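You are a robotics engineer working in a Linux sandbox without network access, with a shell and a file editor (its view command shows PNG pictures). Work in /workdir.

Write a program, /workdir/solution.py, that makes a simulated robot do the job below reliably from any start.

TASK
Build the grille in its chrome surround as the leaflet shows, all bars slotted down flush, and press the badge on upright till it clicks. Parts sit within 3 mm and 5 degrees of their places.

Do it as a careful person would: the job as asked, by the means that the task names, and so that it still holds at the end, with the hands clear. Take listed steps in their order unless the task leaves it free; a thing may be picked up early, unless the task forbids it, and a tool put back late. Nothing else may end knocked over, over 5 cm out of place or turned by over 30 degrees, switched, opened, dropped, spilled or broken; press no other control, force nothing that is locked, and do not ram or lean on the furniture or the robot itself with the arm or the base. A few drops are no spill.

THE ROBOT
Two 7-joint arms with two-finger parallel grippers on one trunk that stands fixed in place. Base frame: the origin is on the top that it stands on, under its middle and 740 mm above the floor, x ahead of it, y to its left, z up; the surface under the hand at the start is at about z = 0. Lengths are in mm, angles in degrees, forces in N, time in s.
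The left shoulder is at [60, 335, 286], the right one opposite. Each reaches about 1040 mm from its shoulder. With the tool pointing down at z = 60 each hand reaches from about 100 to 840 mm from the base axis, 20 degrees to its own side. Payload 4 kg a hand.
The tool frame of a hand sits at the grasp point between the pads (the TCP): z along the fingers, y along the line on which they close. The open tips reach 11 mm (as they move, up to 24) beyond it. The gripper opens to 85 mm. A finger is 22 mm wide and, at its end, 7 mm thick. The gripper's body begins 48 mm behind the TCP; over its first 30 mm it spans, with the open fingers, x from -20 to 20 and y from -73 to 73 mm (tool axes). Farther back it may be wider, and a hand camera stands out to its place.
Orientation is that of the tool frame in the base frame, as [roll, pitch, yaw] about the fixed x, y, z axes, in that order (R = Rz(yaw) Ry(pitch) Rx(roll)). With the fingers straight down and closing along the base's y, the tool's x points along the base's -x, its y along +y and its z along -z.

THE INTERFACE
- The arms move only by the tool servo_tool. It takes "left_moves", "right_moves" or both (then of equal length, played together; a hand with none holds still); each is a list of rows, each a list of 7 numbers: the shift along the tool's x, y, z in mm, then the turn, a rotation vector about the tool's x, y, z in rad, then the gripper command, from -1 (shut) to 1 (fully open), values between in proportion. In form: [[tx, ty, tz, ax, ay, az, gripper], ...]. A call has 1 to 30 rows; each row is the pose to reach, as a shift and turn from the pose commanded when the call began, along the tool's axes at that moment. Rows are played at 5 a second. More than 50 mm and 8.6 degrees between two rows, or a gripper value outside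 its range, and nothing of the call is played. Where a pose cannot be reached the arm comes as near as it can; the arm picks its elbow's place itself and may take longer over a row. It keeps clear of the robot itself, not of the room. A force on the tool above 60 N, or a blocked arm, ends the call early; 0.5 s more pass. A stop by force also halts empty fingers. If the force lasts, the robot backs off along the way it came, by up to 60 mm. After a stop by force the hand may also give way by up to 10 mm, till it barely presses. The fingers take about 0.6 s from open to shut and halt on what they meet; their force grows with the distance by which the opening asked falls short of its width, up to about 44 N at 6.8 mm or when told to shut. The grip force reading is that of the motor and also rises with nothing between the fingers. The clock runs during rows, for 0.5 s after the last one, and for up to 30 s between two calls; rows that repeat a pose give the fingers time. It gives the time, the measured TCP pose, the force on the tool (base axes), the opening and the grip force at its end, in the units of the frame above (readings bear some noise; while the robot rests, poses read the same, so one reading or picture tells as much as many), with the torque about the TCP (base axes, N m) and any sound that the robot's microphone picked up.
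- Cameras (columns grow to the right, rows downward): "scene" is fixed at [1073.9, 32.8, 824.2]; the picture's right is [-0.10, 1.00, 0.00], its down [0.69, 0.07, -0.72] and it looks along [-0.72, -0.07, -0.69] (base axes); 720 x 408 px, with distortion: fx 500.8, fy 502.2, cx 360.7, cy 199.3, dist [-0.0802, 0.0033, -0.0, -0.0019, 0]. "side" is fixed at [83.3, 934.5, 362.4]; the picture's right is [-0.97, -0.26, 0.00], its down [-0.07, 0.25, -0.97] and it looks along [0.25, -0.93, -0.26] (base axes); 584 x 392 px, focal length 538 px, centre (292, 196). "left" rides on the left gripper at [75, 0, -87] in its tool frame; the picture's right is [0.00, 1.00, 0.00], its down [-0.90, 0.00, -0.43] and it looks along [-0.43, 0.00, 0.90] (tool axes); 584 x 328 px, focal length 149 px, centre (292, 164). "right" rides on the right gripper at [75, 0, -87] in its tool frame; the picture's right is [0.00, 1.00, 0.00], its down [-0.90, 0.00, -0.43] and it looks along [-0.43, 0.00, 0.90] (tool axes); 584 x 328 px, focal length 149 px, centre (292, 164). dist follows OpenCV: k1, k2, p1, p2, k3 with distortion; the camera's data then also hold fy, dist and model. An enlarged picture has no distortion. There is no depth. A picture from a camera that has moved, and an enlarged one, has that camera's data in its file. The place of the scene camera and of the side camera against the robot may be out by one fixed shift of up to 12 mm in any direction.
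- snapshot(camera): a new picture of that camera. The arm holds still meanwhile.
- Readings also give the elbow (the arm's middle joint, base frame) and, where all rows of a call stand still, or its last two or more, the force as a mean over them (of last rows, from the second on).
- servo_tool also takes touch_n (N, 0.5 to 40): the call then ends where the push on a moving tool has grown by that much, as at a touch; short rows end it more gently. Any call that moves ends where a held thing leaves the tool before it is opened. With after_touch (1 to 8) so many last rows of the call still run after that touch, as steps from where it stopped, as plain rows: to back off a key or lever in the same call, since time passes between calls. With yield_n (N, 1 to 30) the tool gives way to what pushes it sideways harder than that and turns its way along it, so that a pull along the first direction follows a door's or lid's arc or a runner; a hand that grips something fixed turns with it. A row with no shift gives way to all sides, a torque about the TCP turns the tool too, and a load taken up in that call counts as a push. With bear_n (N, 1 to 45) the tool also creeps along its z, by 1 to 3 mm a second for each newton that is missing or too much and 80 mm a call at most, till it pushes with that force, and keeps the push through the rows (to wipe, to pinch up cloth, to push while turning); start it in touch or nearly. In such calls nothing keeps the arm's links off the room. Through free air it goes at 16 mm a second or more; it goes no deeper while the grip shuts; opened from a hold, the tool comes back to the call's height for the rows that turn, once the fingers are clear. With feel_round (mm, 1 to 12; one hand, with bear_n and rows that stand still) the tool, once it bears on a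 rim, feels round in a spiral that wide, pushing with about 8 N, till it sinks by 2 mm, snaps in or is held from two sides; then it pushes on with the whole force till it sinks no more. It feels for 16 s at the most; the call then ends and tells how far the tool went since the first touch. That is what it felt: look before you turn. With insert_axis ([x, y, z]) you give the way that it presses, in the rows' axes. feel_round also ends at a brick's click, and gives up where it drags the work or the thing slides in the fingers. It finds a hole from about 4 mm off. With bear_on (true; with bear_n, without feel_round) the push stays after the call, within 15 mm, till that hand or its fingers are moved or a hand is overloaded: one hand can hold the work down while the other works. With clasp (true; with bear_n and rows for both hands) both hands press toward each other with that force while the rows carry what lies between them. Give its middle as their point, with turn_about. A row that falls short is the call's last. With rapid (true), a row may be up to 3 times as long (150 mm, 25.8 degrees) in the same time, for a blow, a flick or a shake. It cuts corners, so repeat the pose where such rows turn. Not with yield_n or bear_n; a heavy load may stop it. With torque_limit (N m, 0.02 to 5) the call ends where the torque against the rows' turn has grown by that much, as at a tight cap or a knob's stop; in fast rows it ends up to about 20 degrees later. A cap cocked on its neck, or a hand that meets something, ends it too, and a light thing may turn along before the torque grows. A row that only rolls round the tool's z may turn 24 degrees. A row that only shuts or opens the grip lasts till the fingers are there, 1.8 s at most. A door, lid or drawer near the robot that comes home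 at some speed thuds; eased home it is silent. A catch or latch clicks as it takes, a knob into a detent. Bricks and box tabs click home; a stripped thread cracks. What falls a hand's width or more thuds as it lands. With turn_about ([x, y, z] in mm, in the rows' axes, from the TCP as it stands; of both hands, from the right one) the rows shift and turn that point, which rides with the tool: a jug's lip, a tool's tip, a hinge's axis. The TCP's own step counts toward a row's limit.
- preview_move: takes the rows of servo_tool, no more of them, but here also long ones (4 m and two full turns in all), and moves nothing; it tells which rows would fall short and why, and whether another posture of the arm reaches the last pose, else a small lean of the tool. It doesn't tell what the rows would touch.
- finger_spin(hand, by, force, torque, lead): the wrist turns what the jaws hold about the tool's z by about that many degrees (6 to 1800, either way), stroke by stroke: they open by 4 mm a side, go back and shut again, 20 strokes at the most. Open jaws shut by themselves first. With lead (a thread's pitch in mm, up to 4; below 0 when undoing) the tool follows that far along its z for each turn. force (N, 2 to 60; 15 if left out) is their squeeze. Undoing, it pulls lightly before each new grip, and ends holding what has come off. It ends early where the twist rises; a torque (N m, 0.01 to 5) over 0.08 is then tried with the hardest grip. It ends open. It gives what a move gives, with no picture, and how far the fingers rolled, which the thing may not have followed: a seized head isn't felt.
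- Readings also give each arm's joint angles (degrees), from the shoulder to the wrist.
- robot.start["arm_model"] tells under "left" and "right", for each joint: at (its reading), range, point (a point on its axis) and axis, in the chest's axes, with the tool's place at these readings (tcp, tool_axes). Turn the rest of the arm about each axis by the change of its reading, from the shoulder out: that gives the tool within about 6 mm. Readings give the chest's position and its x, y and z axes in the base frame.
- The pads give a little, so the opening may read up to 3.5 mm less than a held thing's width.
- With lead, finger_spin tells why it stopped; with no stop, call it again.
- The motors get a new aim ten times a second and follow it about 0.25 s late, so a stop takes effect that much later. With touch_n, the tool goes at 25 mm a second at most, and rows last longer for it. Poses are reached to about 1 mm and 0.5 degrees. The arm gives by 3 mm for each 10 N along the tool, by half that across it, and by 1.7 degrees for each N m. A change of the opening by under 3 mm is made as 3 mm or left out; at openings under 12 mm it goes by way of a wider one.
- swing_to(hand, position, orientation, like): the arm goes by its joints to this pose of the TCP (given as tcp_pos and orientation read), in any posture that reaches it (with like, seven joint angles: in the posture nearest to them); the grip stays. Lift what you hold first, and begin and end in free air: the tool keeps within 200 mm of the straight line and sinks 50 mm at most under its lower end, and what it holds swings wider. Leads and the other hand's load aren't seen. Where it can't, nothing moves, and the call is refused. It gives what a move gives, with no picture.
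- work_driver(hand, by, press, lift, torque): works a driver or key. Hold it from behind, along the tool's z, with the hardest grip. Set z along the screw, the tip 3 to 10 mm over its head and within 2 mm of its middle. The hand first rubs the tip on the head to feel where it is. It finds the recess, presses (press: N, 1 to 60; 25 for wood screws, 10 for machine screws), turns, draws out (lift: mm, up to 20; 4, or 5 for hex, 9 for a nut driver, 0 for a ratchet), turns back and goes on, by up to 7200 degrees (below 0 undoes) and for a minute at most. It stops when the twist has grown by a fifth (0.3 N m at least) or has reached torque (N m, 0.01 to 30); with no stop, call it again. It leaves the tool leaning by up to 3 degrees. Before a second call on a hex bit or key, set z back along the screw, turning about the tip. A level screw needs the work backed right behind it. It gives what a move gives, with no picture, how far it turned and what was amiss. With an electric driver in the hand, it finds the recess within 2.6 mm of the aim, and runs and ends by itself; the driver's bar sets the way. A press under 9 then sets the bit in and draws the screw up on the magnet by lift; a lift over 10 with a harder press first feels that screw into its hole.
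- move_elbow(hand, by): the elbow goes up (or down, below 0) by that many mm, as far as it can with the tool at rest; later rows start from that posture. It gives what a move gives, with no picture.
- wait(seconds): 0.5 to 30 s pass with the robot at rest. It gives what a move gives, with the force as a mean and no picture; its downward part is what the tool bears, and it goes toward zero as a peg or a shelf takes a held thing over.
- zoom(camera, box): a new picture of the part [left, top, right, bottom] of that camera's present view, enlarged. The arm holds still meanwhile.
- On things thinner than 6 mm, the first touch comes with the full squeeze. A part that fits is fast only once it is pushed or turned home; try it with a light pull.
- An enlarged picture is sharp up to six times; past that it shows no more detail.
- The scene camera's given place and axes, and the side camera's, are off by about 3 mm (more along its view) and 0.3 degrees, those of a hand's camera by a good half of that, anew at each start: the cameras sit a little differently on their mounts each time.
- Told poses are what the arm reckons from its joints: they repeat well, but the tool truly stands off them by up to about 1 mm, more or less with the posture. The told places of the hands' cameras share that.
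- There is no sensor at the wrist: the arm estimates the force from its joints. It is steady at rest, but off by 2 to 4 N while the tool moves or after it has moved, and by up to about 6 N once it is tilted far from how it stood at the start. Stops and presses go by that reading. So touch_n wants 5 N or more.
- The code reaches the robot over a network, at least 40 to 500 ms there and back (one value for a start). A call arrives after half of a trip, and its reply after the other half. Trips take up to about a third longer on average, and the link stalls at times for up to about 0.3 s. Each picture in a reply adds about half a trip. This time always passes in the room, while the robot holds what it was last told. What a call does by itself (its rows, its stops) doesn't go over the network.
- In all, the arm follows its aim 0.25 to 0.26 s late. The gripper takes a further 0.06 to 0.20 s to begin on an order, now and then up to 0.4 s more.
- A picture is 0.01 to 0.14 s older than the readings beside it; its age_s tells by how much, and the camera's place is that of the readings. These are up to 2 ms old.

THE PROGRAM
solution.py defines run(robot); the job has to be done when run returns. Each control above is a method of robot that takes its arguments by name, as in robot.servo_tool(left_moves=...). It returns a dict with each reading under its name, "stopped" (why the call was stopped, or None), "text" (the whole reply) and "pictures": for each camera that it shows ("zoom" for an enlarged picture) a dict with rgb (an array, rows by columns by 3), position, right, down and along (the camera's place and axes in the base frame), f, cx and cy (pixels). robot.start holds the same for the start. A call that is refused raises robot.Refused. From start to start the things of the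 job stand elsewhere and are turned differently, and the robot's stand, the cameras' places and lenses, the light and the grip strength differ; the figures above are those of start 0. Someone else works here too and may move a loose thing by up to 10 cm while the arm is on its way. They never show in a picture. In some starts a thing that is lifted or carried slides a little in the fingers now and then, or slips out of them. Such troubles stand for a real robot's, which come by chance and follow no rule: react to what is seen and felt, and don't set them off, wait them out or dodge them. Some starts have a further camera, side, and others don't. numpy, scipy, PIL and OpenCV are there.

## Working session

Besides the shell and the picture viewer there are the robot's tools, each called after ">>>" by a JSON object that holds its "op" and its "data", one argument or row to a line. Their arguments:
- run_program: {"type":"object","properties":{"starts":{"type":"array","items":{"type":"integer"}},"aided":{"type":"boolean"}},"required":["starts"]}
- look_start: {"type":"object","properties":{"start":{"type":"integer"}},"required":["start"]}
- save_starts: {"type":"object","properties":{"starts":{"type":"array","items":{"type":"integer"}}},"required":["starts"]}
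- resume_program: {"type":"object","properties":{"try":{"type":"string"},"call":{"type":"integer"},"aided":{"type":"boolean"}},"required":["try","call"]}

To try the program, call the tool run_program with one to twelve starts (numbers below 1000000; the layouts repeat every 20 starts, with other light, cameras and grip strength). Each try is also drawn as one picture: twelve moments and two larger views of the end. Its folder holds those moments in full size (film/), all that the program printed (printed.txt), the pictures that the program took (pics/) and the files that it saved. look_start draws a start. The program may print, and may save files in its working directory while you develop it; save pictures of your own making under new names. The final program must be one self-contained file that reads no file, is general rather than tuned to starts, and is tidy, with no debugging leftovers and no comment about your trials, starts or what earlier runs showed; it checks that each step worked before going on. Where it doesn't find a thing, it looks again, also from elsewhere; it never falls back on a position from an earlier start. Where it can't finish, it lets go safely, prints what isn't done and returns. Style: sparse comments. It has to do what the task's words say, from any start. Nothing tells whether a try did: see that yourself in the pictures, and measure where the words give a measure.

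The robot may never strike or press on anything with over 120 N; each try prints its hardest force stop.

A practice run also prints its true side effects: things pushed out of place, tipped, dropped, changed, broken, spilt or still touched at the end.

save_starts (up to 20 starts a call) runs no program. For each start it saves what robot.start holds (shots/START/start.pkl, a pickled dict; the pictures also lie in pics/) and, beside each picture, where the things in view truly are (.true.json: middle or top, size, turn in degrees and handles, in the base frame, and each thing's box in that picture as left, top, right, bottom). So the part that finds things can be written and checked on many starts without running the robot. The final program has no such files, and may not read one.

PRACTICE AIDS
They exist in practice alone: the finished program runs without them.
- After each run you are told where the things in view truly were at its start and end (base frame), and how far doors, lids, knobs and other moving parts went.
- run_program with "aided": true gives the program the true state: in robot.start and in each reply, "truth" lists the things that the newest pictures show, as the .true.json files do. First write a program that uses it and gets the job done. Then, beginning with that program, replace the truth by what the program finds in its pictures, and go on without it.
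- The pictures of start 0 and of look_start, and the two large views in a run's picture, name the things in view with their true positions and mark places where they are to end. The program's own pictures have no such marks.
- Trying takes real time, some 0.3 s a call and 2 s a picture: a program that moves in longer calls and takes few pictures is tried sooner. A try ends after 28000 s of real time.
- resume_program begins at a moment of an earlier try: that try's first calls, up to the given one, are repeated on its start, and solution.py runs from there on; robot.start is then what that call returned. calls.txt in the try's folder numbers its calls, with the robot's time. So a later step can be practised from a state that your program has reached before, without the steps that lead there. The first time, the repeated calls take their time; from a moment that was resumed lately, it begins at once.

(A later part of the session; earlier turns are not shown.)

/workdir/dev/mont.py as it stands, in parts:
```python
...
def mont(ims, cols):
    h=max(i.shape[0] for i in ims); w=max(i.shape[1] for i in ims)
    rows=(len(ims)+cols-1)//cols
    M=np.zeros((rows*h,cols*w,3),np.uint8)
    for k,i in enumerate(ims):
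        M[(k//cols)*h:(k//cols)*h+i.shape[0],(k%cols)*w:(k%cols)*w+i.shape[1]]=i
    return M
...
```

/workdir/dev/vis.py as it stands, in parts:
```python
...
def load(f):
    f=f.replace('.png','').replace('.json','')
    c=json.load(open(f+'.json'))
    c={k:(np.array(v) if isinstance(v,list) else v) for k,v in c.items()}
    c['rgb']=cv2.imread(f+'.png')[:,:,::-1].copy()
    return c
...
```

>>> {"op": "run_program", "data": {
  "starts": [1,2,3,4,5,9,12,17],
  "aided": true
}}

```text
start 1: the program ran to its end; ended at 42 s after 20 calls; force stops 0; side effects: none; picture: runs/006_start1/film.png
truly, at the start (base frame, mm): long grille bar middle [307.0, -389.0, 20.0], turned 16.0 degrees; long grille bar middle [316.0, -420.0, 20.0], turned 16.0 degrees; long grille bar middle [324.0, -452.0, 20.0], turned 16.0 degrees; long grille bar middle [333.0, -484.0, 20.0], turned 16.0 degrees; grille cross bar middle [237.0, 349.0, 20.0], turned 7.0 degrees; grille cross bar middle [241.0, 316.0, 20.0], turned 7.0 degrees; grille cross bar middle [245.0, 283.0, 20.0], turned 7.0 degrees; grille cross bar middle [249.0, 250.0, 20.0], turned 7.0 degrees; grille cross bar middle [490.0, 329.0, 20.0], turned -27.0 degrees; grille cross bar middle [475.0, 300.0, 20.0], turned -27.0 degrees; grille cross bar middle [460.0, 271.0, 20.0], turned -27.0 degrees; grille cross bar middle [445.0, 241.0, 20.0], turned -27.0 degrees; grille badge middle [409.0, -3.0, 10.0], turned -107.0 degrees; grille leaflet middle [598.0, -28.0, 133.0], turned -90.0 degrees; drilled block middle [455.0, -220.0, 9.0], turned -90.0 degrees; slotted block middle [467.0, 285.0, 9.0], turned -27.0 degrees
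truly, at the end (base frame, mm): long grille bar middle [307.0, -389.0, 20.0], turned 16.0 degrees; long grille bar middle [316.0, -420.0, 20.0], turned 16.0 degrees; long grille bar middle [324.0, -452.0, 20.0], turned 16.0 degrees; long grille bar middle [333.0, -484.0, 20.0], turned 16.0 degrees; grille cross bar middle [237.0, 349.0, 20.0], turned 7.0 degrees; grille cross bar middle [241.0, 316.0, 20.0], turned 7.0 degrees; grille cross bar middle [245.0, 283.0, 20.0], turned 7.0 degrees; grille cross bar middle [249.0, 250.0, 20.0], turned 7.0 degrees; grille cross bar middle [490.0, 329.0, 20.0], turned -27.0 degrees; grille cross bar middle [475.0, 300.0, 20.0], turned -27.0 degrees; grille cross bar middle [460.0, 271.0, 20.0], turned -27.0 degrees; grille cross bar middle [445.0, 241.0, 20.0], turned -27.0 degrees; grille badge middle [409.0, -3.0, 10.0], turned -107.0 degrees; slotted block middle [320.0, -436.0, 9.0], turned 16.0 degrees; slotted block middle [467.0, 285.0, 9.0], turned -27.0 degrees; drilled block middle [455.0, -220.0, 9.0], turned -90.0 degrees
-0.09999999999999432 -0.09999999999999432 [6.6, 20.8, -30.2, 87.5, 10.7, 74.5, 142.1] [-37.2, 35.4, -79.4, 86.6, 34.8, 86.6, 137.8]
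[ 74.29  -0.94 -87.66] [-42.77   0.18  90.4 ] 301.2
[ 75.21  -0.13 -86.98] [-43.14  -0.14  90.21] 304.4
[ 75.05  -0.06 -87.03] [-43.15  -0.22  90.21] 302.8
[ 75.15   0.05 -86.9 ] [-43.    -0.16  90.29] 300.4
[ 74.85  -0.43 -87.07] [-43.09  -0.12  90.25] 304.5
[ 74.35  -1.07 -87.24] [-42.94  -0.39  90.31] 301.4

start 2: the program ran to its end; ended at 36 s after 20 calls; force stops 0; side effects: none; picture: runs/006_start2/film.png
truly, at the start (base frame, mm): long grille bar middle [410.0, -429.0, 20.0], turned -5.0 degrees; long grille bar middle [407.0, -462.0, 20.0], turned -5.0 degrees; long grille bar middle [404.0, -495.0, 20.0], turned -5.0 degrees; long grille bar middle [401.0, -528.0, 20.0], turned -5.0 degrees; grille cross bar middle [185.0, 272.0, 20.0], turned 30.0 degrees; grille cross bar middle [201.0, 244.0, 20.0], turned 30.0 degrees; grille cross bar middle [218.0, 215.0, 20.0], turned 30.0 degrees; grille cross bar middle [235.0, 187.0, 20.0], turned 30.0 degrees; grille cross bar middle [444.0, 302.0, 20.0], turned -34.0 degrees; grille cross bar middle [426.0, 274.0, 20.0], turned -34.0 degrees; grille cross bar middle [408.0, 247.0, 20.0], turned -34.0 degrees; grille cross bar middle [389.0, 220.0, 20.0], turned -34.0 degrees; grille badge middle [469.0, -55.0, 11.0], turned 180.0 degrees; drilled block middle [505.0, -270.0, 9.0], turned -90.0 degrees; slotted block middle [417.0, 261.0, 9.0], turned -34.0 degrees; grille leaflet middle [646.0, -156.0, 133.0], turned -90.0 degrees
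truly, at the end (base frame, mm): long grille bar middle [410.0, -429.0, 20.0], turned -5.0 degrees; long grille bar middle [407.0, -462.0, 20.0], turned -5.0 degrees; long grille bar middle [404.0, -495.0, 20.0], turned -5.0 degrees; long grille bar middle [401.0, -528.0, 20.0], turned -5.0 degrees; grille cross bar middle [185.0, 272.0, 20.0], turned 30.0 degrees; grille cross bar middle [201.0, 244.0, 20.0], turned 30.0 degrees; grille cross bar middle [218.0, 215.0, 20.0], turned 30.0 degrees; grille cross bar middle [235.0, 187.0, 20.0], turned 30.0 degrees; grille cross bar middle [444.0, 302.0, 20.0], turned -34.0 degrees; grille cross bar middle [426.0, 274.0, 20.0], turned -34.0 degrees; grille cross bar middle [408.0, 247.0, 20.0], turned -34.0 degrees; grille cross bar middle [389.0, 220.0, 20.0], turned -34.0 degrees; grille badge middle [469.0, -55.0, 11.0], turned 180.0 degrees; slotted block middle [405.0, -479.0, 9.0], turned -5.0 degrees; slotted block middle [417.0, 261.0, 9.0], turned -34.0 degrees; drilled block middle [505.0, -270.0, 9.0], turned -90.0 degrees
0.0 0.0 [14.0, 24.6, -27.4, 81.8, 11.4, 76.3, 138.1] [121.0, -32.8, 74.7, 104.4, 31.7, 86.0, 128.5]
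[ 75.19   0.13 -88.36] [-42.83   0.3   90.36] 301.4
[ 75.86   0.02 -86.9 ] [-43.08  -0.02  90.25] 303.0
[ 75.09  -0.28 -87.36] [-42.99   0.07  90.28] 302.7
[ 75.15   0.13 -86.37] [-43.09   0.03  90.25] 303.5
[ 75.35  -0.2  -87.13] [-42.96  -0.01  90.31] 302.4
[ 75.15   0.15 -87.23] [-42.92  -0.03  90.33] 303.5

start 3: the program ran to its end; ended at 35 s after 20 calls; force stops 0; side effects: none; picture: runs/006_start3/film.png
truly, at the start (base frame, mm): long grille bar middle [532.0, -434.0, 20.0], turned 10.0 degrees; long grille bar middle [538.0, -466.0, 20.0], turned 10.0 degrees; long grille bar middle [544.0, -499.0, 20.0], turned 10.0 degrees; long grille bar middle [550.0, -531.0, 20.0], turned 10.0 degrees; grille cross bar middle [223.0, 222.0, 20.0], turned -6.0 degrees; grille cross bar middle [220.0, 189.0, 20.0], turned -6.0 degrees; grille cross bar middle [216.0, 156.0, 20.0], turned -6.0 degrees; grille cross bar middle [213.0, 123.0, 20.0], turned -6.0 degrees; grille cross bar middle [370.0, 289.0, 20.0], turned 0.0 degrees; grille cross bar middle [369.0, 256.0, 20.0], turned 0.0 degrees; grille cross bar middle [369.0, 223.0, 20.0], turned 0.0 degrees; grille cross bar middle [369.0, 190.0, 20.0], turned 0.0 degrees; grille badge middle [464.0, -279.0, 10.0], turned 114.0 degrees; grille leaflet middle [647.0, -136.0, 133.0], turned -91.0 degrees; slotted block middle [541.0, -482.0, 9.0], turned 10.0 degrees; drilled block middle [505.0, -320.0, 9.0], turned -90.0 degrees
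truly, at the end (base frame, mm): long grille bar middle [532.0, -434.0, 20.0], turned 10.0 degrees; long grille bar middle [538.0, -466.0, 20.0], turned 10.0 degrees; long grille bar middle [544.0, -499.0, 20.0], turned 10.0 degrees; long grille bar middle [550.0, -531.0, 20.0], turned 10.0 degrees; grille cross bar middle [223.0, 222.0, 20.0], turned -6.0 degrees; grille cross bar middle [220.0, 189.0, 20.0], turned -6.0 degrees; grille cross bar middle [216.0, 156.0, 20.0], turned -6.0 degrees; grille cross bar middle [213.0, 123.0, 20.0], turned -6.0 degrees; grille cross bar middle [370.0, 289.0, 20.0], turned 0.0 degrees; grille cross bar middle [369.0, 256.0, 20.0], turned 0.0 degrees; grille cross bar middle [369.0, 223.0, 20.0], turned 0.0 degrees; grille cross bar middle [369.0, 190.0, 20.0], turned 0.0 degrees; grille badge middle [464.0, -279.0, 10.0], turned 114.0 degrees; slotted block middle [541.0, -482.0, 9.0], turned 10.0 degrees; drilled block middle [505.0, -320.0, 9.0], turned -90.0 degrees; slotted block middle [369.0, 240.0, 9.0], turned 0.0 degrees
0.0 -359.99982546698624 [35.1, 31.6, -12.2, 53.8, 6.3, 95.1, 135.0] [18.2, 21.9, 56.5, 78.3, -18.0, 89.1, -143.5]
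[ 75.11  -0.37 -87.44] [-43.1    0.01  90.24] 304.2
[ 75.1   -0.03 -87.36] [-43.14   0.06  90.22] 302.2
[ 75.31  -0.47 -87.54] [-43.01   0.22  90.28] 303.7
[ 75.15   0.04 -86.93] [-42.99   0.03  90.29] 302.2
[ 75.55  -0.36 -87.23] [-43.03   0.02  90.28] 302.0
[ 75.6    0.04 -87.1 ] [-43.05   0.08  90.27] 302.4

start 4: the program ran to its end; ended at 47 s after 20 calls; force stops 0; side effects: none; picture: runs/006_start4/film.png
truly, at the start (base frame, mm): long grille bar middle [368.0, -329.0, 20.0], turned 22.0 degrees; long grille bar middle [380.0, -360.0, 20.0], turned 22.0 degrees; long grille bar middle [392.0, -390.0, 20.0], turned 22.0 degrees; long grille bar middle [405.0, -421.0, 20.0], turned 22.0 degrees; grille cross bar middle [227.0, 392.0, 20.0], turned 27.0 degrees; grille cross bar middle [242.0, 363.0, 20.0], turned 27.0 degrees; grille cross bar middle [257.0, 334.0, 20.0], turned 27.0 degrees; grille cross bar middle [272.0, 304.0, 20.0], turned 27.0 degrees; grille cross bar middle [505.0, 407.0, 20.0], turned -29.0 degrees; grille cross bar middle [489.0, 378.0, 20.0], turned -29.0 degrees; grille cross bar middle [472.0, 349.0, 20.0], turned -29.0 degrees; grille cross bar middle [456.0, 321.0, 20.0], turned -29.0 degrees; grille badge middle [474.0, -114.0, 10.0], turned 48.0 degrees; drilled block middle [506.0, -134.0, 9.0], turned -96.0 degrees; grille leaflet middle [655.0, -19.0, 133.0], turned -88.0 degrees; slotted block middle [386.0, -375.0, 9.0], turned 22.0 degrees
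truly, at the end (base frame, mm): long grille bar middle [368.0, -329.0, 20.0], turned 22.0 degrees; long grille bar middle [380.0, -360.0, 20.0], turned 22.0 degrees; long grille bar middle [392.0, -390.0, 20.0], turned 22.0 degrees; long grille bar middle [405.0, -421.0, 20.0], turned 22.0 degrees; grille cross bar middle [227.0, 392.0, 20.0], turned 27.0 degrees; grille cross bar middle [242.0, 363.0, 20.0], turned 27.0 degrees; grille cross bar middle [257.0, 334.0, 20.0], turned 27.0 degrees; grille cross bar middle [272.0, 304.0, 20.0], turned 27.0 degrees; grille cross bar middle [505.0, 407.0, 20.0], turned -29.0 degrees; grille cross bar middle [489.0, 378.0, 20.0], turned -29.0 degrees; grille cross bar middle [472.0, 349.0, 20.0], turned -29.0 degrees; grille cross bar middle [456.0, 321.0, 20.0], turned -29.0 degrees; grille badge middle [474.0, -114.0, 10.0], turned 48.0 degrees; slotted block middle [386.0, -375.0, 9.0], turned 22.0 degrees; slotted block middle [481.0, 364.0, 9.0], turned -29.0 degrees; slotted block middle [249.0, 348.0, 9.0], turned 27.0 degrees
0.0 -0.09999999999999432 [-4.0, 15.1, -36.3, 83.3, 8.9, 84.5, 147.8] [-15.2, 16.4, -48.7, 88.5, 12.3, 80.7, 145.6]
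[ 75.06   0.31 -87.37] [-42.91  -0.2   90.33] 302.5
[ 75.3   -0.03 -87.2 ] [-42.92  -0.12  90.32] 303.3
[ 75.15  -0.01 -87.03] [-42.94  -0.12  90.32] 301.5
[ 75.5  -0.3 -87.1] [-42.88  -0.09  90.34] 303.0
[ 75.4  -0.4 -87.1] [-42.92  -0.06  90.32] 303.3
[ 75.35  -0.04 -86.8 ] [-42.91  -0.03  90.33] 302.7

start 5: the program ran to its end; ended at 35 s after 20 calls; force stops 0; side effects: none; picture: runs/006_start5/film.png
truly, at the start (base frame, mm): long grille bar middle [532.0, -221.0, 20.0], turned 1.0 degrees; long grille bar middle [532.0, -254.0, 20.0], turned 1.0 degrees; long grille bar middle [533.0, -286.0, 20.0], turned 1.0 degrees; long grille bar middle [534.0, -319.0, 20.0], turned 1.0 degrees; grille cross bar middle [283.0, 469.0, 20.0], turned 24.0 degrees; grille cross bar middle [297.0, 439.0, 20.0], turned 24.0 degrees; grille cross bar middle [310.0, 408.0, 20.0], turned 24.0 degrees; grille cross bar middle [323.0, 378.0, 20.0], turned 24.0 degrees; grille cross bar middle [507.0, 463.0, 20.0], turned -8.0 degrees; grille cross bar middle [502.0, 430.0, 20.0], turned -8.0 degrees; grille cross bar middle [497.0, 397.0, 20.0], turned -8.0 degrees; grille cross bar middle [493.0, 365.0, 20.0], turned -8.0 degrees; grille badge middle [492.0, -35.0, 11.0], turned 22.0 degrees; drilled block middle [505.0, -120.0, 9.0], turned -90.0 degrees; slotted block middle [500.0, 414.0, 9.0], turned -8.0 degrees; slotted block middle [533.0, -270.0, 9.0], turned 1.0 degrees
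truly, at the end (base frame, mm): long grille bar middle [532.0, -221.0, 20.0], turned 1.0 degrees; long grille bar middle [532.0, -254.0, 20.0], turned 1.0 degrees; long grille bar middle [533.0, -286.0, 20.0], turned 1.0 degrees; long grille bar middle [534.0, -319.0, 20.0], turned 1.0 degrees; grille cross bar middle [283.0, 469.0, 20.0], turned 24.0 degrees; grille cross bar middle [297.0, 439.0, 20.0], turned 24.0 degrees; grille cross bar middle [310.0, 408.0, 20.0], turned 24.0 degrees; grille cross bar middle [323.0, 378.0, 20.0], turned 24.0 degrees; grille cross bar middle [507.0, 463.0, 20.0], turned -8.0 degrees; grille cross bar middle [502.0, 430.0, 20.0], turned -8.0 degrees; grille cross bar middle [497.0, 397.0, 20.0], turned -8.0 degrees; grille cross bar middle [493.0, 365.0, 20.0], turned -8.0 degrees; grille badge middle [492.0, -35.0, 11.0], turned 22.0 degrees; slotted block middle [500.0, 414.0, 9.0], turned -8.0 degrees; slotted block middle [303.0, 423.0, 9.0], turned 24.0 degrees; slotted block middle [533.0, -270.0, 9.0], turned 1.0 degrees
0.10000000000002274 0.0 [-39.9, 35.1, -76.2, 81.9, 34.0, 88.7, 145.8] [-8.3, 19.3, -44.5, 89.9, 13.8, 76.4, 142.1]
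[ 75.45  -0.31 -87.33] [-43.     0.    90.29] 302.0
[ 75.6   -0.06 -87.2 ] [-43.03  -0.04  90.27] 303.2
[ 75.2    0.15 -87.74] [-42.93   0.01  90.32] 302.8
[ 75.5   -0.16 -87.57] [-43.    -0.01  90.28] 301.5
[ 75.5   -0.5  -86.64] [-43.06   0.02  90.25] 303.5
[ 75.4   -0.44 -87.3 ] [-42.95   0.02  90.3 ] 303.5

start 9: the program ran to its end; ended at 37 s after 20 calls; force stops 0; side effects: none; picture: runs/006_start9/film.png
truly, at the start (base frame, mm): long grille bar middle [381.0, -368.0, 20.0], turned 15.0 degrees; long grille bar middle [390.0, -400.0, 20.0], turned 15.0 degrees; long grille bar middle [398.0, -432.0, 20.0], turned 15.0 degrees; long grille bar middle [406.0, -464.0, 20.0], turned 15.0 degrees; grille cross bar middle [275.0, 323.0, 20.0], turned -6.0 degrees; grille cross bar middle [271.0, 290.0, 20.0], turned -6.0 degrees; grille cross bar middle [268.0, 257.0, 20.0], turned -6.0 degrees; grille cross bar middle [264.0, 224.0, 20.0], turned -6.0 degrees; grille cross bar middle [441.0, 348.0, 20.0], turned 31.0 degrees; grille cross bar middle [458.0, 319.0, 20.0], turned 31.0 degrees; grille cross bar middle [475.0, 291.0, 20.0], turned 31.0 degrees; grille cross bar middle [492.0, 263.0, 20.0], turned 31.0 degrees; grille badge middle [318.0, -291.0, 10.0], turned 27.0 degrees; drilled block middle [455.0, -220.0, 9.0], turned -90.0 degrees; slotted block middle [394.0, -416.0, 9.0], turned 15.0 degrees; grille leaflet middle [599.0, -37.0, 133.0], turned -91.0 degrees
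truly, at the end (base frame, mm): long grille bar middle [381.0, -368.0, 20.0], turned 15.0 degrees; long grille bar middle [390.0, -400.0, 20.0], turned 15.0 degrees; long grille bar middle [398.0, -432.0, 20.0], turned 15.0 degrees; long grille bar middle [406.0, -464.0, 20.0], turned 15.0 degrees; grille cross bar middle [275.0, 323.0, 20.0], turned -6.0 degrees; grille cross bar middle [271.0, 290.0, 20.0], turned -6.0 degrees; grille cross bar middle [268.0, 257.0, 20.0], turned -6.0 degrees; grille cross bar middle [264.0, 224.0, 20.0], turned -6.0 degrees; grille cross bar middle [441.0, 348.0, 20.0], turned 31.0 degrees; grille cross bar middle [458.0, 319.0, 20.0], turned 31.0 degrees; grille cross bar middle [475.0, 291.0, 20.0], turned 31.0 degrees; grille cross bar middle [492.0, 263.0, 20.0], turned 31.0 degrees; grille badge middle [318.0, -291.0, 10.0], turned 27.0 degrees; slotted block middle [394.0, -416.0, 9.0], turned 15.0 degrees; slotted block middle [467.0, 305.0, 9.0], turned 31.0 degrees; drilled block middle [455.0, -220.0, 9.0], turned -90.0 degrees
0.0 0.0 [27.2, 28.4, -19.8, 60.2, 9.2, 92.9, 135.8] [-49.5, 39.4, -91.1, 94.4, 39.4, 87.4, 135.9]
[ 74.7   -0.   -87.16] [-42.98   0.05  90.29] 301.5
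[ 75.36  -0.01 -87.37] [-42.99  -0.05  90.29] 303.2
[ 75.    -0.02 -87.16] [-43.02   0.05  90.28] 303.5
[ 75.25  -0.14 -87.07] [-43.01   0.1   90.29] 302.8
[ 75.35  -0.34 -87.27] [-43.06  -0.03  90.26] 303.3
[ 75.75   0.22 -87.23] [-43.01  -0.14  90.28] 301.9

start 12: the program ran to its end; ended at 40 s after 20 calls; force stops 0; side effects: none; picture: runs/006_start12/film.png
truly, at the start (base frame, mm): long grille bar middle [359.0, -356.0, 20.0], turned 0.0 degrees; long grille bar middle [360.0, -389.0, 20.0], turned 0.0 degrees; long grille bar middle [360.0, -422.0, 20.0], turned 0.0 degrees; long grille bar middle [360.0, -455.0, 20.0], turned 0.0 degrees; grille cross bar middle [309.0, 312.0, 20.0], turned -5.0 degrees; grille cross bar middle [306.0, 279.0, 20.0], turned -5.0 degrees; grille cross bar middle [304.0, 246.0, 20.0], turned -5.0 degrees; grille cross bar middle [301.0, 213.0, 20.0], turned -5.0 degrees; grille cross bar middle [515.0, 321.0, 20.0], turned -29.0 degrees; grille cross bar middle [499.0, 292.0, 20.0], turned -29.0 degrees; grille cross bar middle [483.0, 264.0, 20.0], turned -29.0 degrees; grille cross bar middle [468.0, 235.0, 20.0], turned -29.0 degrees; grille badge middle [517.0, -512.0, 11.0], turned -167.0 degrees; slotted block middle [360.0, -406.0, 9.0], turned 0.0 degrees; drilled block middle [505.0, -270.0, 9.0], turned -90.0 degrees; grille leaflet middle [654.0, -100.0, 133.0], turned -90.0 degrees
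truly, at the end (base frame, mm): long grille bar middle [359.0, -356.0, 20.0], turned 0.0 degrees; long grille bar middle [360.0, -389.0, 20.0], turned 0.0 degrees; long grille bar middle [360.0, -422.0, 20.0], turned 0.0 degrees; long grille bar middle [360.0, -455.0, 20.0], turned 0.0 degrees; grille cross bar middle [309.0, 312.0, 20.0], turned -5.0 degrees; grille cross bar middle [306.0, 279.0, 20.0], turned -5.0 degrees; grille cross bar middle [304.0, 246.0, 20.0], turned -5.0 degrees; grille cross bar middle [301.0, 213.0, 20.0], turned -5.0 degrees; grille cross bar middle [515.0, 321.0, 20.0], turned -29.0 degrees; grille cross bar middle [499.0, 292.0, 20.0], turned -29.0 degrees; grille cross bar middle [483.0, 264.0, 20.0], turned -29.0 degrees; grille cross bar middle [468.0, 235.0, 20.0], turned -29.0 degrees; grille badge middle [517.0, -512.0, 11.0], turned -167.0 degrees; slotted block middle [360.0, -406.0, 9.0], turned 0.0 degrees; slotted block middle [491.0, 278.0, 9.0], turned -29.0 degrees; drilled block middle [505.0, -270.0, 9.0], turned -90.0 degrees
0.0 -360.0 [23.1, 24.6, -19.2, 66.0, 7.9, 90.7, 139.5] [40.7, 31.0, 80.1, 98.6, -31.1, 77.5, -134.7]
[ 75.2   -0.02 -87.2 ] [-43.06  -0.06  90.25] 301.3
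[ 75.1   -0.15 -87.3 ] [-43.1    0.02  90.23] 303.5
[ 75.25  -0.07 -86.93] [-43.15  -0.02  90.22] 304.3
[ 75.2   -0.28 -87.1 ] [-43.15  -0.03  90.21] 302.6
[ 76.11  -0.73 -86.77] [-43.39  -0.03  90.09] 303.4
[ 75.35  -0.37 -86.93] [-43.06   0.09  90.25] 303.6

start 17: the program ran to its end; ended at 39 s after 20 calls; force stops 0; side effects: none; picture: runs/006_start17/film.png
truly, at the start (base frame, mm): long grille bar middle [311.0, -431.0, 20.0], turned -10.0 degrees; long grille bar middle [305.0, -463.0, 20.0], turned -10.0 degrees; long grille bar middle [299.0, -496.0, 20.0], turned -10.0 degrees; long grille bar middle [293.0, -528.0, 20.0], turned -10.0 degrees; grille cross bar middle [258.0, 289.0, 20.0], turned 31.0 degrees; grille cross bar middle [275.0, 261.0, 20.0], turned 31.0 degrees; grille cross bar middle [292.0, 233.0, 20.0], turned 31.0 degrees; grille cross bar middle [309.0, 204.0, 20.0], turned 31.0 degrees; grille cross bar middle [482.0, 335.0, 20.0], turned -15.0 degrees; grille cross bar middle [473.0, 303.0, 20.0], turned -15.0 degrees; grille cross bar middle [464.0, 271.0, 20.0], turned -15.0 degrees; grille cross bar middle [456.0, 239.0, 20.0], turned -15.0 degrees; grille badge middle [457.0, -286.0, 10.0], turned -133.0 degrees; grille leaflet middle [650.0, -143.0, 133.0], turned -92.0 degrees; drilled block middle [505.0, -270.0, 9.0], turned -90.0 degrees; slotted block middle [302.0, -480.0, 9.0], turned -10.0 degrees
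truly, at the end (base frame, mm): long grille bar middle [311.0, -431.0, 20.0], turned -10.0 degrees; long grille bar middle [305.0, -463.0, 20.0], turned -10.0 degrees; long grille bar middle [299.0, -496.0, 20.0], turned -10.0 degrees; long grille bar middle [293.0, -528.0, 20.0], turned -10.0 degrees; grille cross bar middle [258.0, 289.0, 20.0], turned 31.0 degrees; grille cross bar middle [275.0, 261.0, 20.0], turned 31.0 degrees; grille cross bar middle [292.0, 233.0, 20.0], turned 31.0 degrees; grille cross bar middle [309.0, 204.0, 20.0], turned 31.0 degrees; grille cross bar middle [482.0, 335.0, 20.0], turned -15.0 degrees; grille cross bar middle [473.0, 303.0, 20.0], turned -15.0 degrees; grille cross bar middle [464.0, 271.0, 20.0], turned -15.0 degrees; grille cross bar middle [456.0, 239.0, 20.0], turned -15.0 degrees; grille badge middle [457.0, -286.0, 10.0], turned -133.0 degrees; slotted block middle [302.0, -480.0, 9.0], turned -10.0 degrees; slotted block middle [469.0, 287.0, 9.0], turned -15.0 degrees; drilled block middle [505.0, -270.0, 9.0], turned -90.0 degrees
0.10000000000002274 -360.0 [31.2, 40.8, -7.9, 49.0, 5.1, 90.6, 142.8] [43.6, 29.1, 82.8, 100.1, -29.6, 77.7, -134.9]
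[ 75.11   0.22 -87.28] [-42.98   0.1   90.29] 305.0
[ 75.4   -0.27 -87.06] [-43.07   0.12  90.25] 303.0
[ 75.5   -0.45 -87.4 ] [-43.02   0.18  90.27] 302.3
[ 75.31   0.09 -86.94] [-42.94   0.18  90.32] 303.9
[ 75.25  -0.21 -86.73] [-43.05   0.13  90.27] 302.3
[ 75.4   -0.5  -87.07] [-43.01   0.14  90.28] 302.9
```

```bash
cd /workdir; for s in 1 2 4; do echo == $s; grep servo runs/006_start$s/log.txt | cut -d' ' -f1,4-7,16- ; done; cat > dev/t4.py <<'E'
import sys; sys.path.insert(0,'dev')
from vis import *; from mont import mont
ims=[]
for s in (1,4,9,17):
    F=sorted(f for f in glob.glob(f'runs/006_start{s}/pics/*.png') if '000_' not in f)
    for f in F[:2]+F[3:4]+F[5:]:
        ims.append(cv2.resize(cv2.imread(f),None,fx=.8,fy=.8,interpolation=cv2.INTER_AREA))
cv2.imwrite('dev/a.png',mont(ims,4))
E
python3 dev/t4.py
```

```text
== 1
1 l p[441.4, 127.7, 330.6] j[6, 19, -31, 82, 10, 82, 143]   
2 l p[429.7, 295.2, 330.0] j[-4, 9, -11, 92, 2, 79, 80]   
3 l p[420.5, 450.0, 331.1] j[-13, 10, 7, 91, -1, 79, 20]   
4 r p[472.8, -267.9, 330.2] j[-37, 34, -80, 83, 34, 90, 139]   
5 r p[447.3, -359.0, 330.2] j[-47, 20, -59, 88, 17, 82, 77]   
6 r p[420.0, -449.8, 329.6] j[-48, 12, -36, 91, 7, 79, 11]   
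7 l p[509.8, 278.2, 319.0] j[6, 20, -1, 80, 1, 81, -7]   
9 l p[300.7, 281.7, 319.5] j[7, -8, -3, 112, -1, 76, -10]   
11 l p[329.5, 0.7, 321.0] j[33, 18, -24, 84, 7, 79, -58]   
13 l p[420.3, 450.1, 330.7] j[-15, 10, 4, 91, -1, 79, 20]   
14 r p[508.7, -380.7, 319.7] j[-31, 24, -38, 79, 15, 82, -7]   
16 r p[301.9, -380.2, 320.0] j[-53, -9, -33, 111, -5, 77, 21]   
18 r p[329.9, -99.9, 318.6] j[-10, 16, -64, 96, 14, 78, -56]   
20 r p[419.8, -448.6, 330.3] j[-59, 16, -53, 90, 13, 80, 5]   
== 2
1 l p[451.9, 85.3, 330.4] j[14, 23, -28, 76, 11, 84, 139]   
2 l p[435.9, 267.0, 330.8] j[2, 10, -9, 91, 2, 79, 79]   
3 l p[420.4, 450.9, 328.8] j[-10, 10, 11, 92, -2, 79, 21]   
4 r p[373.8, -267.8, 330.4] j[120, -32, 73, 102, 31, 88, 129]   
5 r p[398.2, -361.9, 329.8] j[104, -15, 96, 99, 15, 80, 76]   
6 r p[420.3, -450.1, 330.0] j[114, -14, 123, 93, 12, 80, 8]   
7 l p[509.6, 279.1, 319.5] j[8, 20, 3, 80, -1, 81, -5]   
9 l p[299.2, 280.4, 319.6] j[11, -9, 0, 112, 0, 76, -11]   
11 l p[331.0, -0.6, 319.9] j[35, 18, -21, 84, 6, 79, -56]   
13 l p[418.6, 449.6, 331.0] j[-13, 9, 7, 92, -1, 79, 20]   
14 r p[509.3, -380.5, 321.0] j[137, -26, 127, 81, 21, 83, -10]   
16 r p[300.6, -379.8, 319.3] j[110, 15, 140, 113, -10, 79, 32]   
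18 r p[330.4, -99.0, 320.9] j[105, 31, 100, 98, -30, 88, -1]   
20 r p[419.9, -450.7, 328.1] j[37, 20, 78, 93, -20, 83, 43]   
== 4
1 l p[426.0, 171.2, 329.4] j[-4, 16, -36, 87, 9, 80, 147]   
2 l p[423.1, 311.0, 330.6] j[-12, 8, -17, 94, 2, 78, 85]   
3 l p[420.5, 450.1, 330.0] j[-18, 10, 0, 91, 0, 79, 18]   
4 r p[420.7, -185.9, 330.0] j[-15, 16, -49, 89, 12, 80, 146]   
5 r p[420.2, -317.8, 330.1] j[-23, 9, -28, 94, 4, 78, 84]   
6 r p[419.7, -450.4, 330.7] j[-27, 10, -10, 91, 2, 79, 17]   
7 l p[508.8, 279.9, 320.3] j[2, 20, -7, 80, 2, 80, -8]   
9 l p[300.5, 279.2, 320.3] j[1, -8, -9, 111, -1, 77, -10]   
11 l p[328.8, 0.6, 320.1] j[30, 19, -29, 84, 9, 80, -59]   
13 l p[420.3, 448.3, 329.8] j[-19, 10, -1, 92, 0, 79, 18]   
14 r p[509.8, -380.0, 320.5] j[-15, 20, -13, 79, 5, 81, 2]   
16 r p[300.9, -379.7, 319.9] j[-23, -8, -9, 111, -1, 77, 14]   
18 r p[330.4, -100.4, 321.0] j[3, 10, -44, 96, 7, 77, -48]   
20 r p[420.4, -449.1, 330.6] j[-33, 11, -18, 91, 3, 79, 15]   
```

View /workdir/dev/a.png

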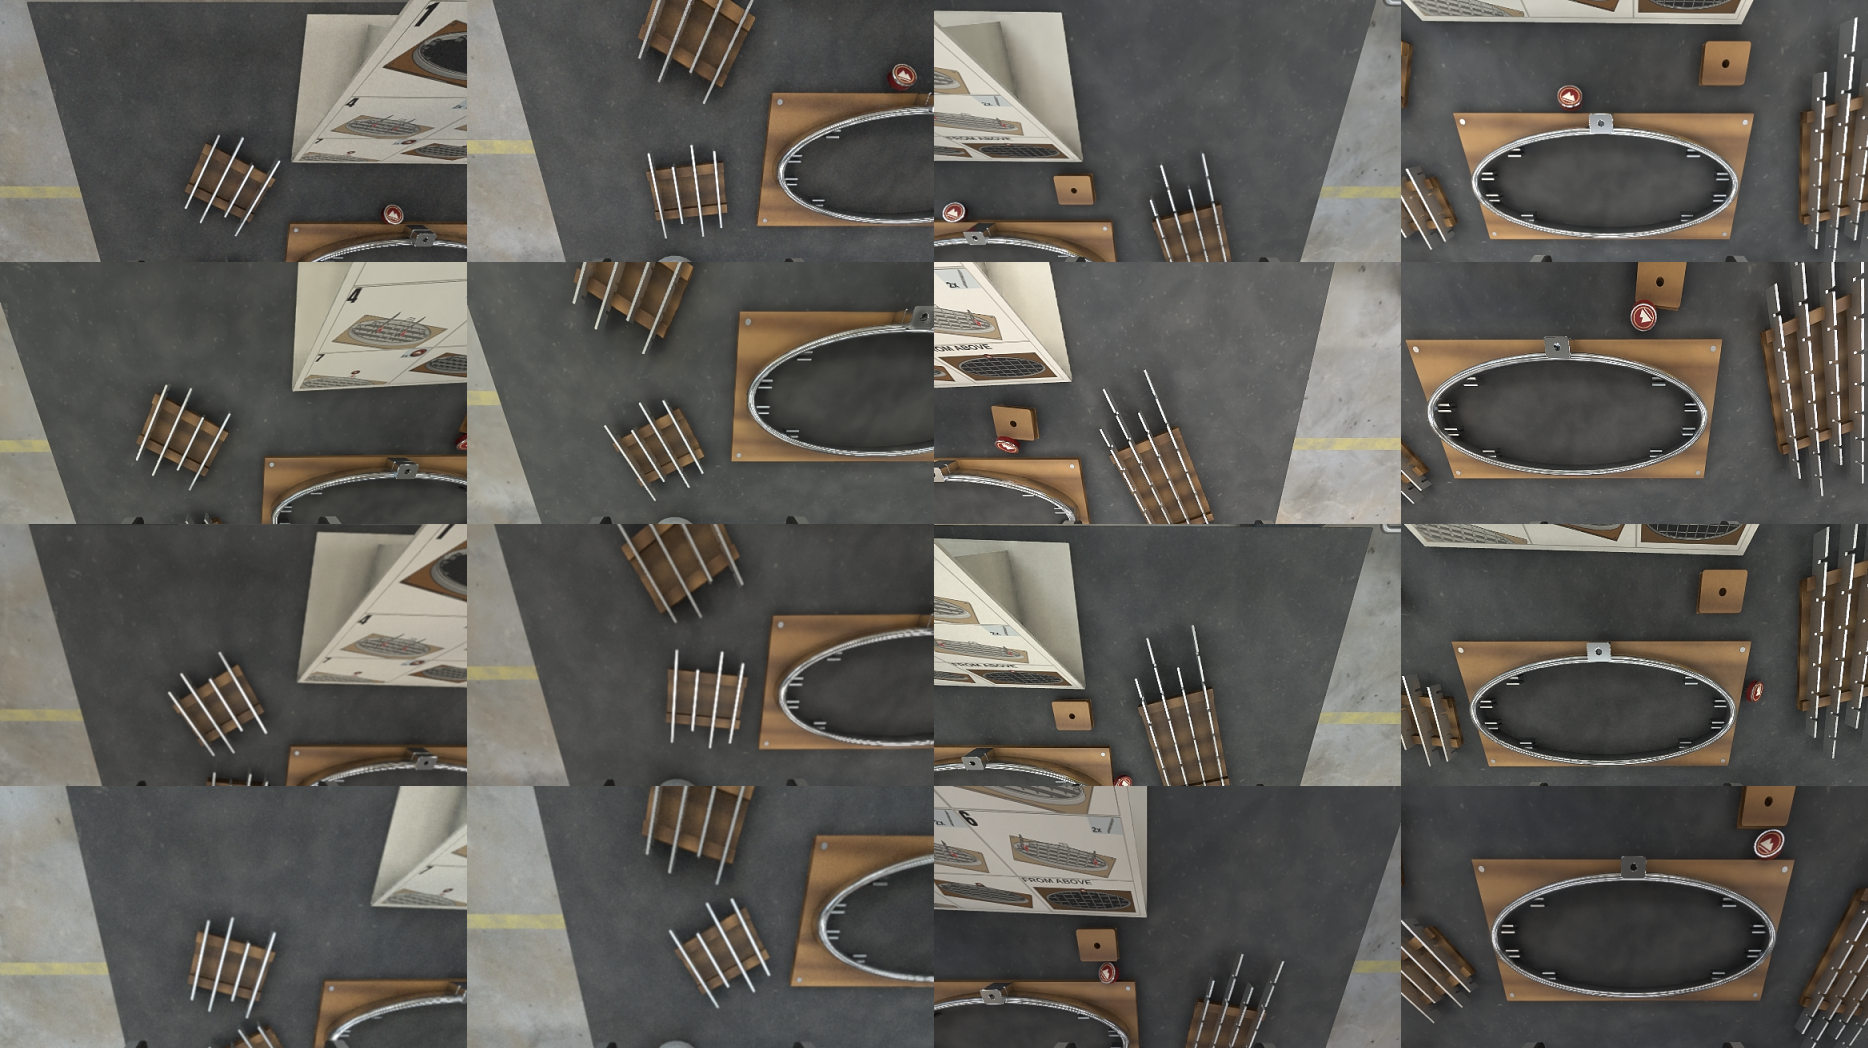

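```bash
cd /workdir; python3 -c "
import json,pickle
for s in range(20):
    st=pickle.load(open(f'shots/{s}/start.pkl','rb'))
    b=None
    for c in st['pictures']:
        for t in json.load(open(f'shots/{s}/pics/000_{c}.true.json'))['things']:
            if 'badge' in t['name']: b=t
    print(s,{k:v for k,v in b.items() if k not in('name','box')}, [round(j) for j in st['left_joint angles']], [round(j) for j in st['right_joint angles']])
"
```

```text
0 {'centre': [497.0, 109.0, 11.0], 'size': [35.0, 35.0, 21.0], 'yaw': -145.0, 'tilt': 0, 'foot_top_z': [0.0, 21.0]} [-4, 21, -43, 85, 14, 80, 140] [-11, 21, -46, 97, 16, 69, 141]
1 {'centre': [409.0, -3.0, 10.0], 'size': [35.0, 35.0, 21.0], 'yaw': -107.0, 'tilt': 39, 'foot_top_z': [-11.0, 31.0]} [7, 21, -30, 88, 11, 74, 142] [-37, 35, -79, 87, 35, 87, 138]
2 {'centre': [469.0, -55.0, 11.0], 'size': [35.0, 35.0, 21.0], 'yaw': 180.0, 'tilt': 0, 'foot_top_z': [0.0, 21.0]} [14, 25, -27, 82, 11, 76, 138] [121, -33, 75, 104, 32, 86, 128]
3 {'centre': [464.0, -279.0, 10.0], 'size': [35.0, 35.0, 21.0], 'yaw': 114.0, 'tilt': 39, 'foot_top_z': [-13.0, 33.0]} [35, 32, -12, 54, 6, 95, 135] [18, 22, 56, 78, -18, 89, -144]
4 {'centre': [474.0, -114.0, 10.0], 'size': [35.0, 35.0, 21.0], 'yaw': 48.0, 'tilt': 39, 'foot_top_z': [-13.0, 34.0]} [-4, 15, -36, 83, 9, 84, 148] [-15, 16, -49, 88, 12, 81, 146]
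5 {'centre': [492.0, -35.0, 11.0], 'size': [35.0, 35.0, 21.0], 'yaw': 22.0, 'tilt': 0, 'foot_top_z': [0.0, 21.0]} [-40, 35, -76, 82, 34, 89, 146] [-8, 19, -44, 90, 14, 76, 142]
6 {'centre': [459.0, -109.0, 10.0], 'size': [35.0, 35.0, 21.0], 'yaw': 40.0, 'tilt': 39, 'foot_top_z': [-13.0, 33.0]} [8, 24, -32, 86, 13, 74, 138] [-44, 33, -83, 86, 32, 90, 142]
7 {'centre': [510.0, 42.0, 11.0], 'size': [35.0, 35.0, 21.0], 'yaw': 77.0, 'tilt': 0, 'foot_top_z': [0.0, 21.0]} [22, 13, -21, 88, 5, 80, 136] [-36, 33, -75, 86, 32, 85, 141]
8 {'centre': [509.0, -176.0, 11.0], 'size': [35.0, 35.0, 21.0], 'yaw': 82.0, 'tilt': 0, 'foot_top_z': [0.0, 21.0]} [32, 27, -10, 61, 5, 92, 140] [30, 22, 62, 90, -19, 80, -146]
9 {'centre': [318.0, -291.0, 10.0], 'size': [35.0, 35.0, 21.0], 'yaw': 27.0, 'tilt': 39, 'foot_top_z': [-13.0, 33.0]} [27, 28, -20, 60, 9, 93, 136] [-50, 39, -91, 94, 39, 87, 136]
10 {'centre': [525.0, -293.0, 11.0], 'size': [35.0, 35.0, 21.0], 'yaw': 96.0, 'tilt': 0, 'foot_top_z': [0.0, 21.0]} [22, 37, -17, 59, 10, 84, 143] [-42, 41, -85, 94, 41, 84, 133]
11 {'centre': [458.0, -64.0, 10.0], 'size': [35.0, 35.0, 21.0], 'yaw': -44.0, 'tilt': 39, 'foot_top_z': [-13.0, 33.0]} [-5, 20, -42, 89, 14, 77, 141] [-33, 33, -71, 88, 31, 82, 140]
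12 {'centre': [517.0, -512.0, 11.0], 'size': [35.0, 35.0, 21.0], 'yaw': -167.0, 'tilt': 0, 'foot_top_z': [0.0, 21.0]} [23, 25, -19, 66, 8, 91, 140] [41, 31, 80, 99, -31, 78, -135]
13 {'centre': [486.0, -12.0, 11.0], 'size': [35.0, 35.0, 21.0], 'yaw': -113.0, 'tilt': 0, 'foot_top_z': [0.0, 21.0]} [-4, 15, -33, 93, 8, 74, 150] [-5, 20, -40, 94, 14, 71, 142]
14 {'centre': [510.0, 143.0, 11.0], 'size': [35.0, 35.0, 21.0], 'yaw': -153.0, 'tilt': 0, 'foot_top_z': [0.0, 21.0]} [0, 14, -30, 83, 7, 85, 150] [-29, 22, -72, 85, 20, 88, 138]
15 {'centre': [516.0, -526.0, 11.0], 'size': [35.0, 35.0, 21.0], 'yaw': -79.0, 'tilt': 0, 'foot_top_z': [0.0, 21.0]} [29, 24, -10, 65, 4, 91, 142] [29, 20, 66, 88, -18, 84, -143]
16 {'centre': [496.0, -88.0, 11.0], 'size': [35.0, 35.0, 21.0], 'yaw': -125.0, 'tilt': 0, 'foot_top_z': [0.0, 21.0]} [20, 23, -20, 69, 8, 90, 141] [27, 27, 56, 91, -23, 74, -148]
17 {'centre': [457.0, -286.0, 10.0], 'size': [35.0, 35.0, 21.0], 'yaw': -133.0, 'tilt': 38, 'foot_top_z': [-9.0, 30.0]} [31, 41, -8, 49, 5, 91, 143] [44, 29, 83, 100, -30, 78, -135]
18 {'centre': [462.0, -209.0, 10.0], 'size': [35.0, 35.0, 21.0], 'yaw': 88.0, 'tilt': 39, 'foot_top_z': [-11.0, 31.0]} [30, 24, -9, 65, 4, 91, 142] [12, 22, 45, 93, -16, 72, -144]
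19 {'centre': [510.0, 65.0, 11.0], 'size': [35.0, 35.0, 21.0], 'yaw': 116.0, 'tilt': 0, 'foot_top_z': [0.0, 21.0]} [-34, 27, -83, 87, 26, 90, 132] [-5, 20, -40, 94, 14, 71, 142]
```

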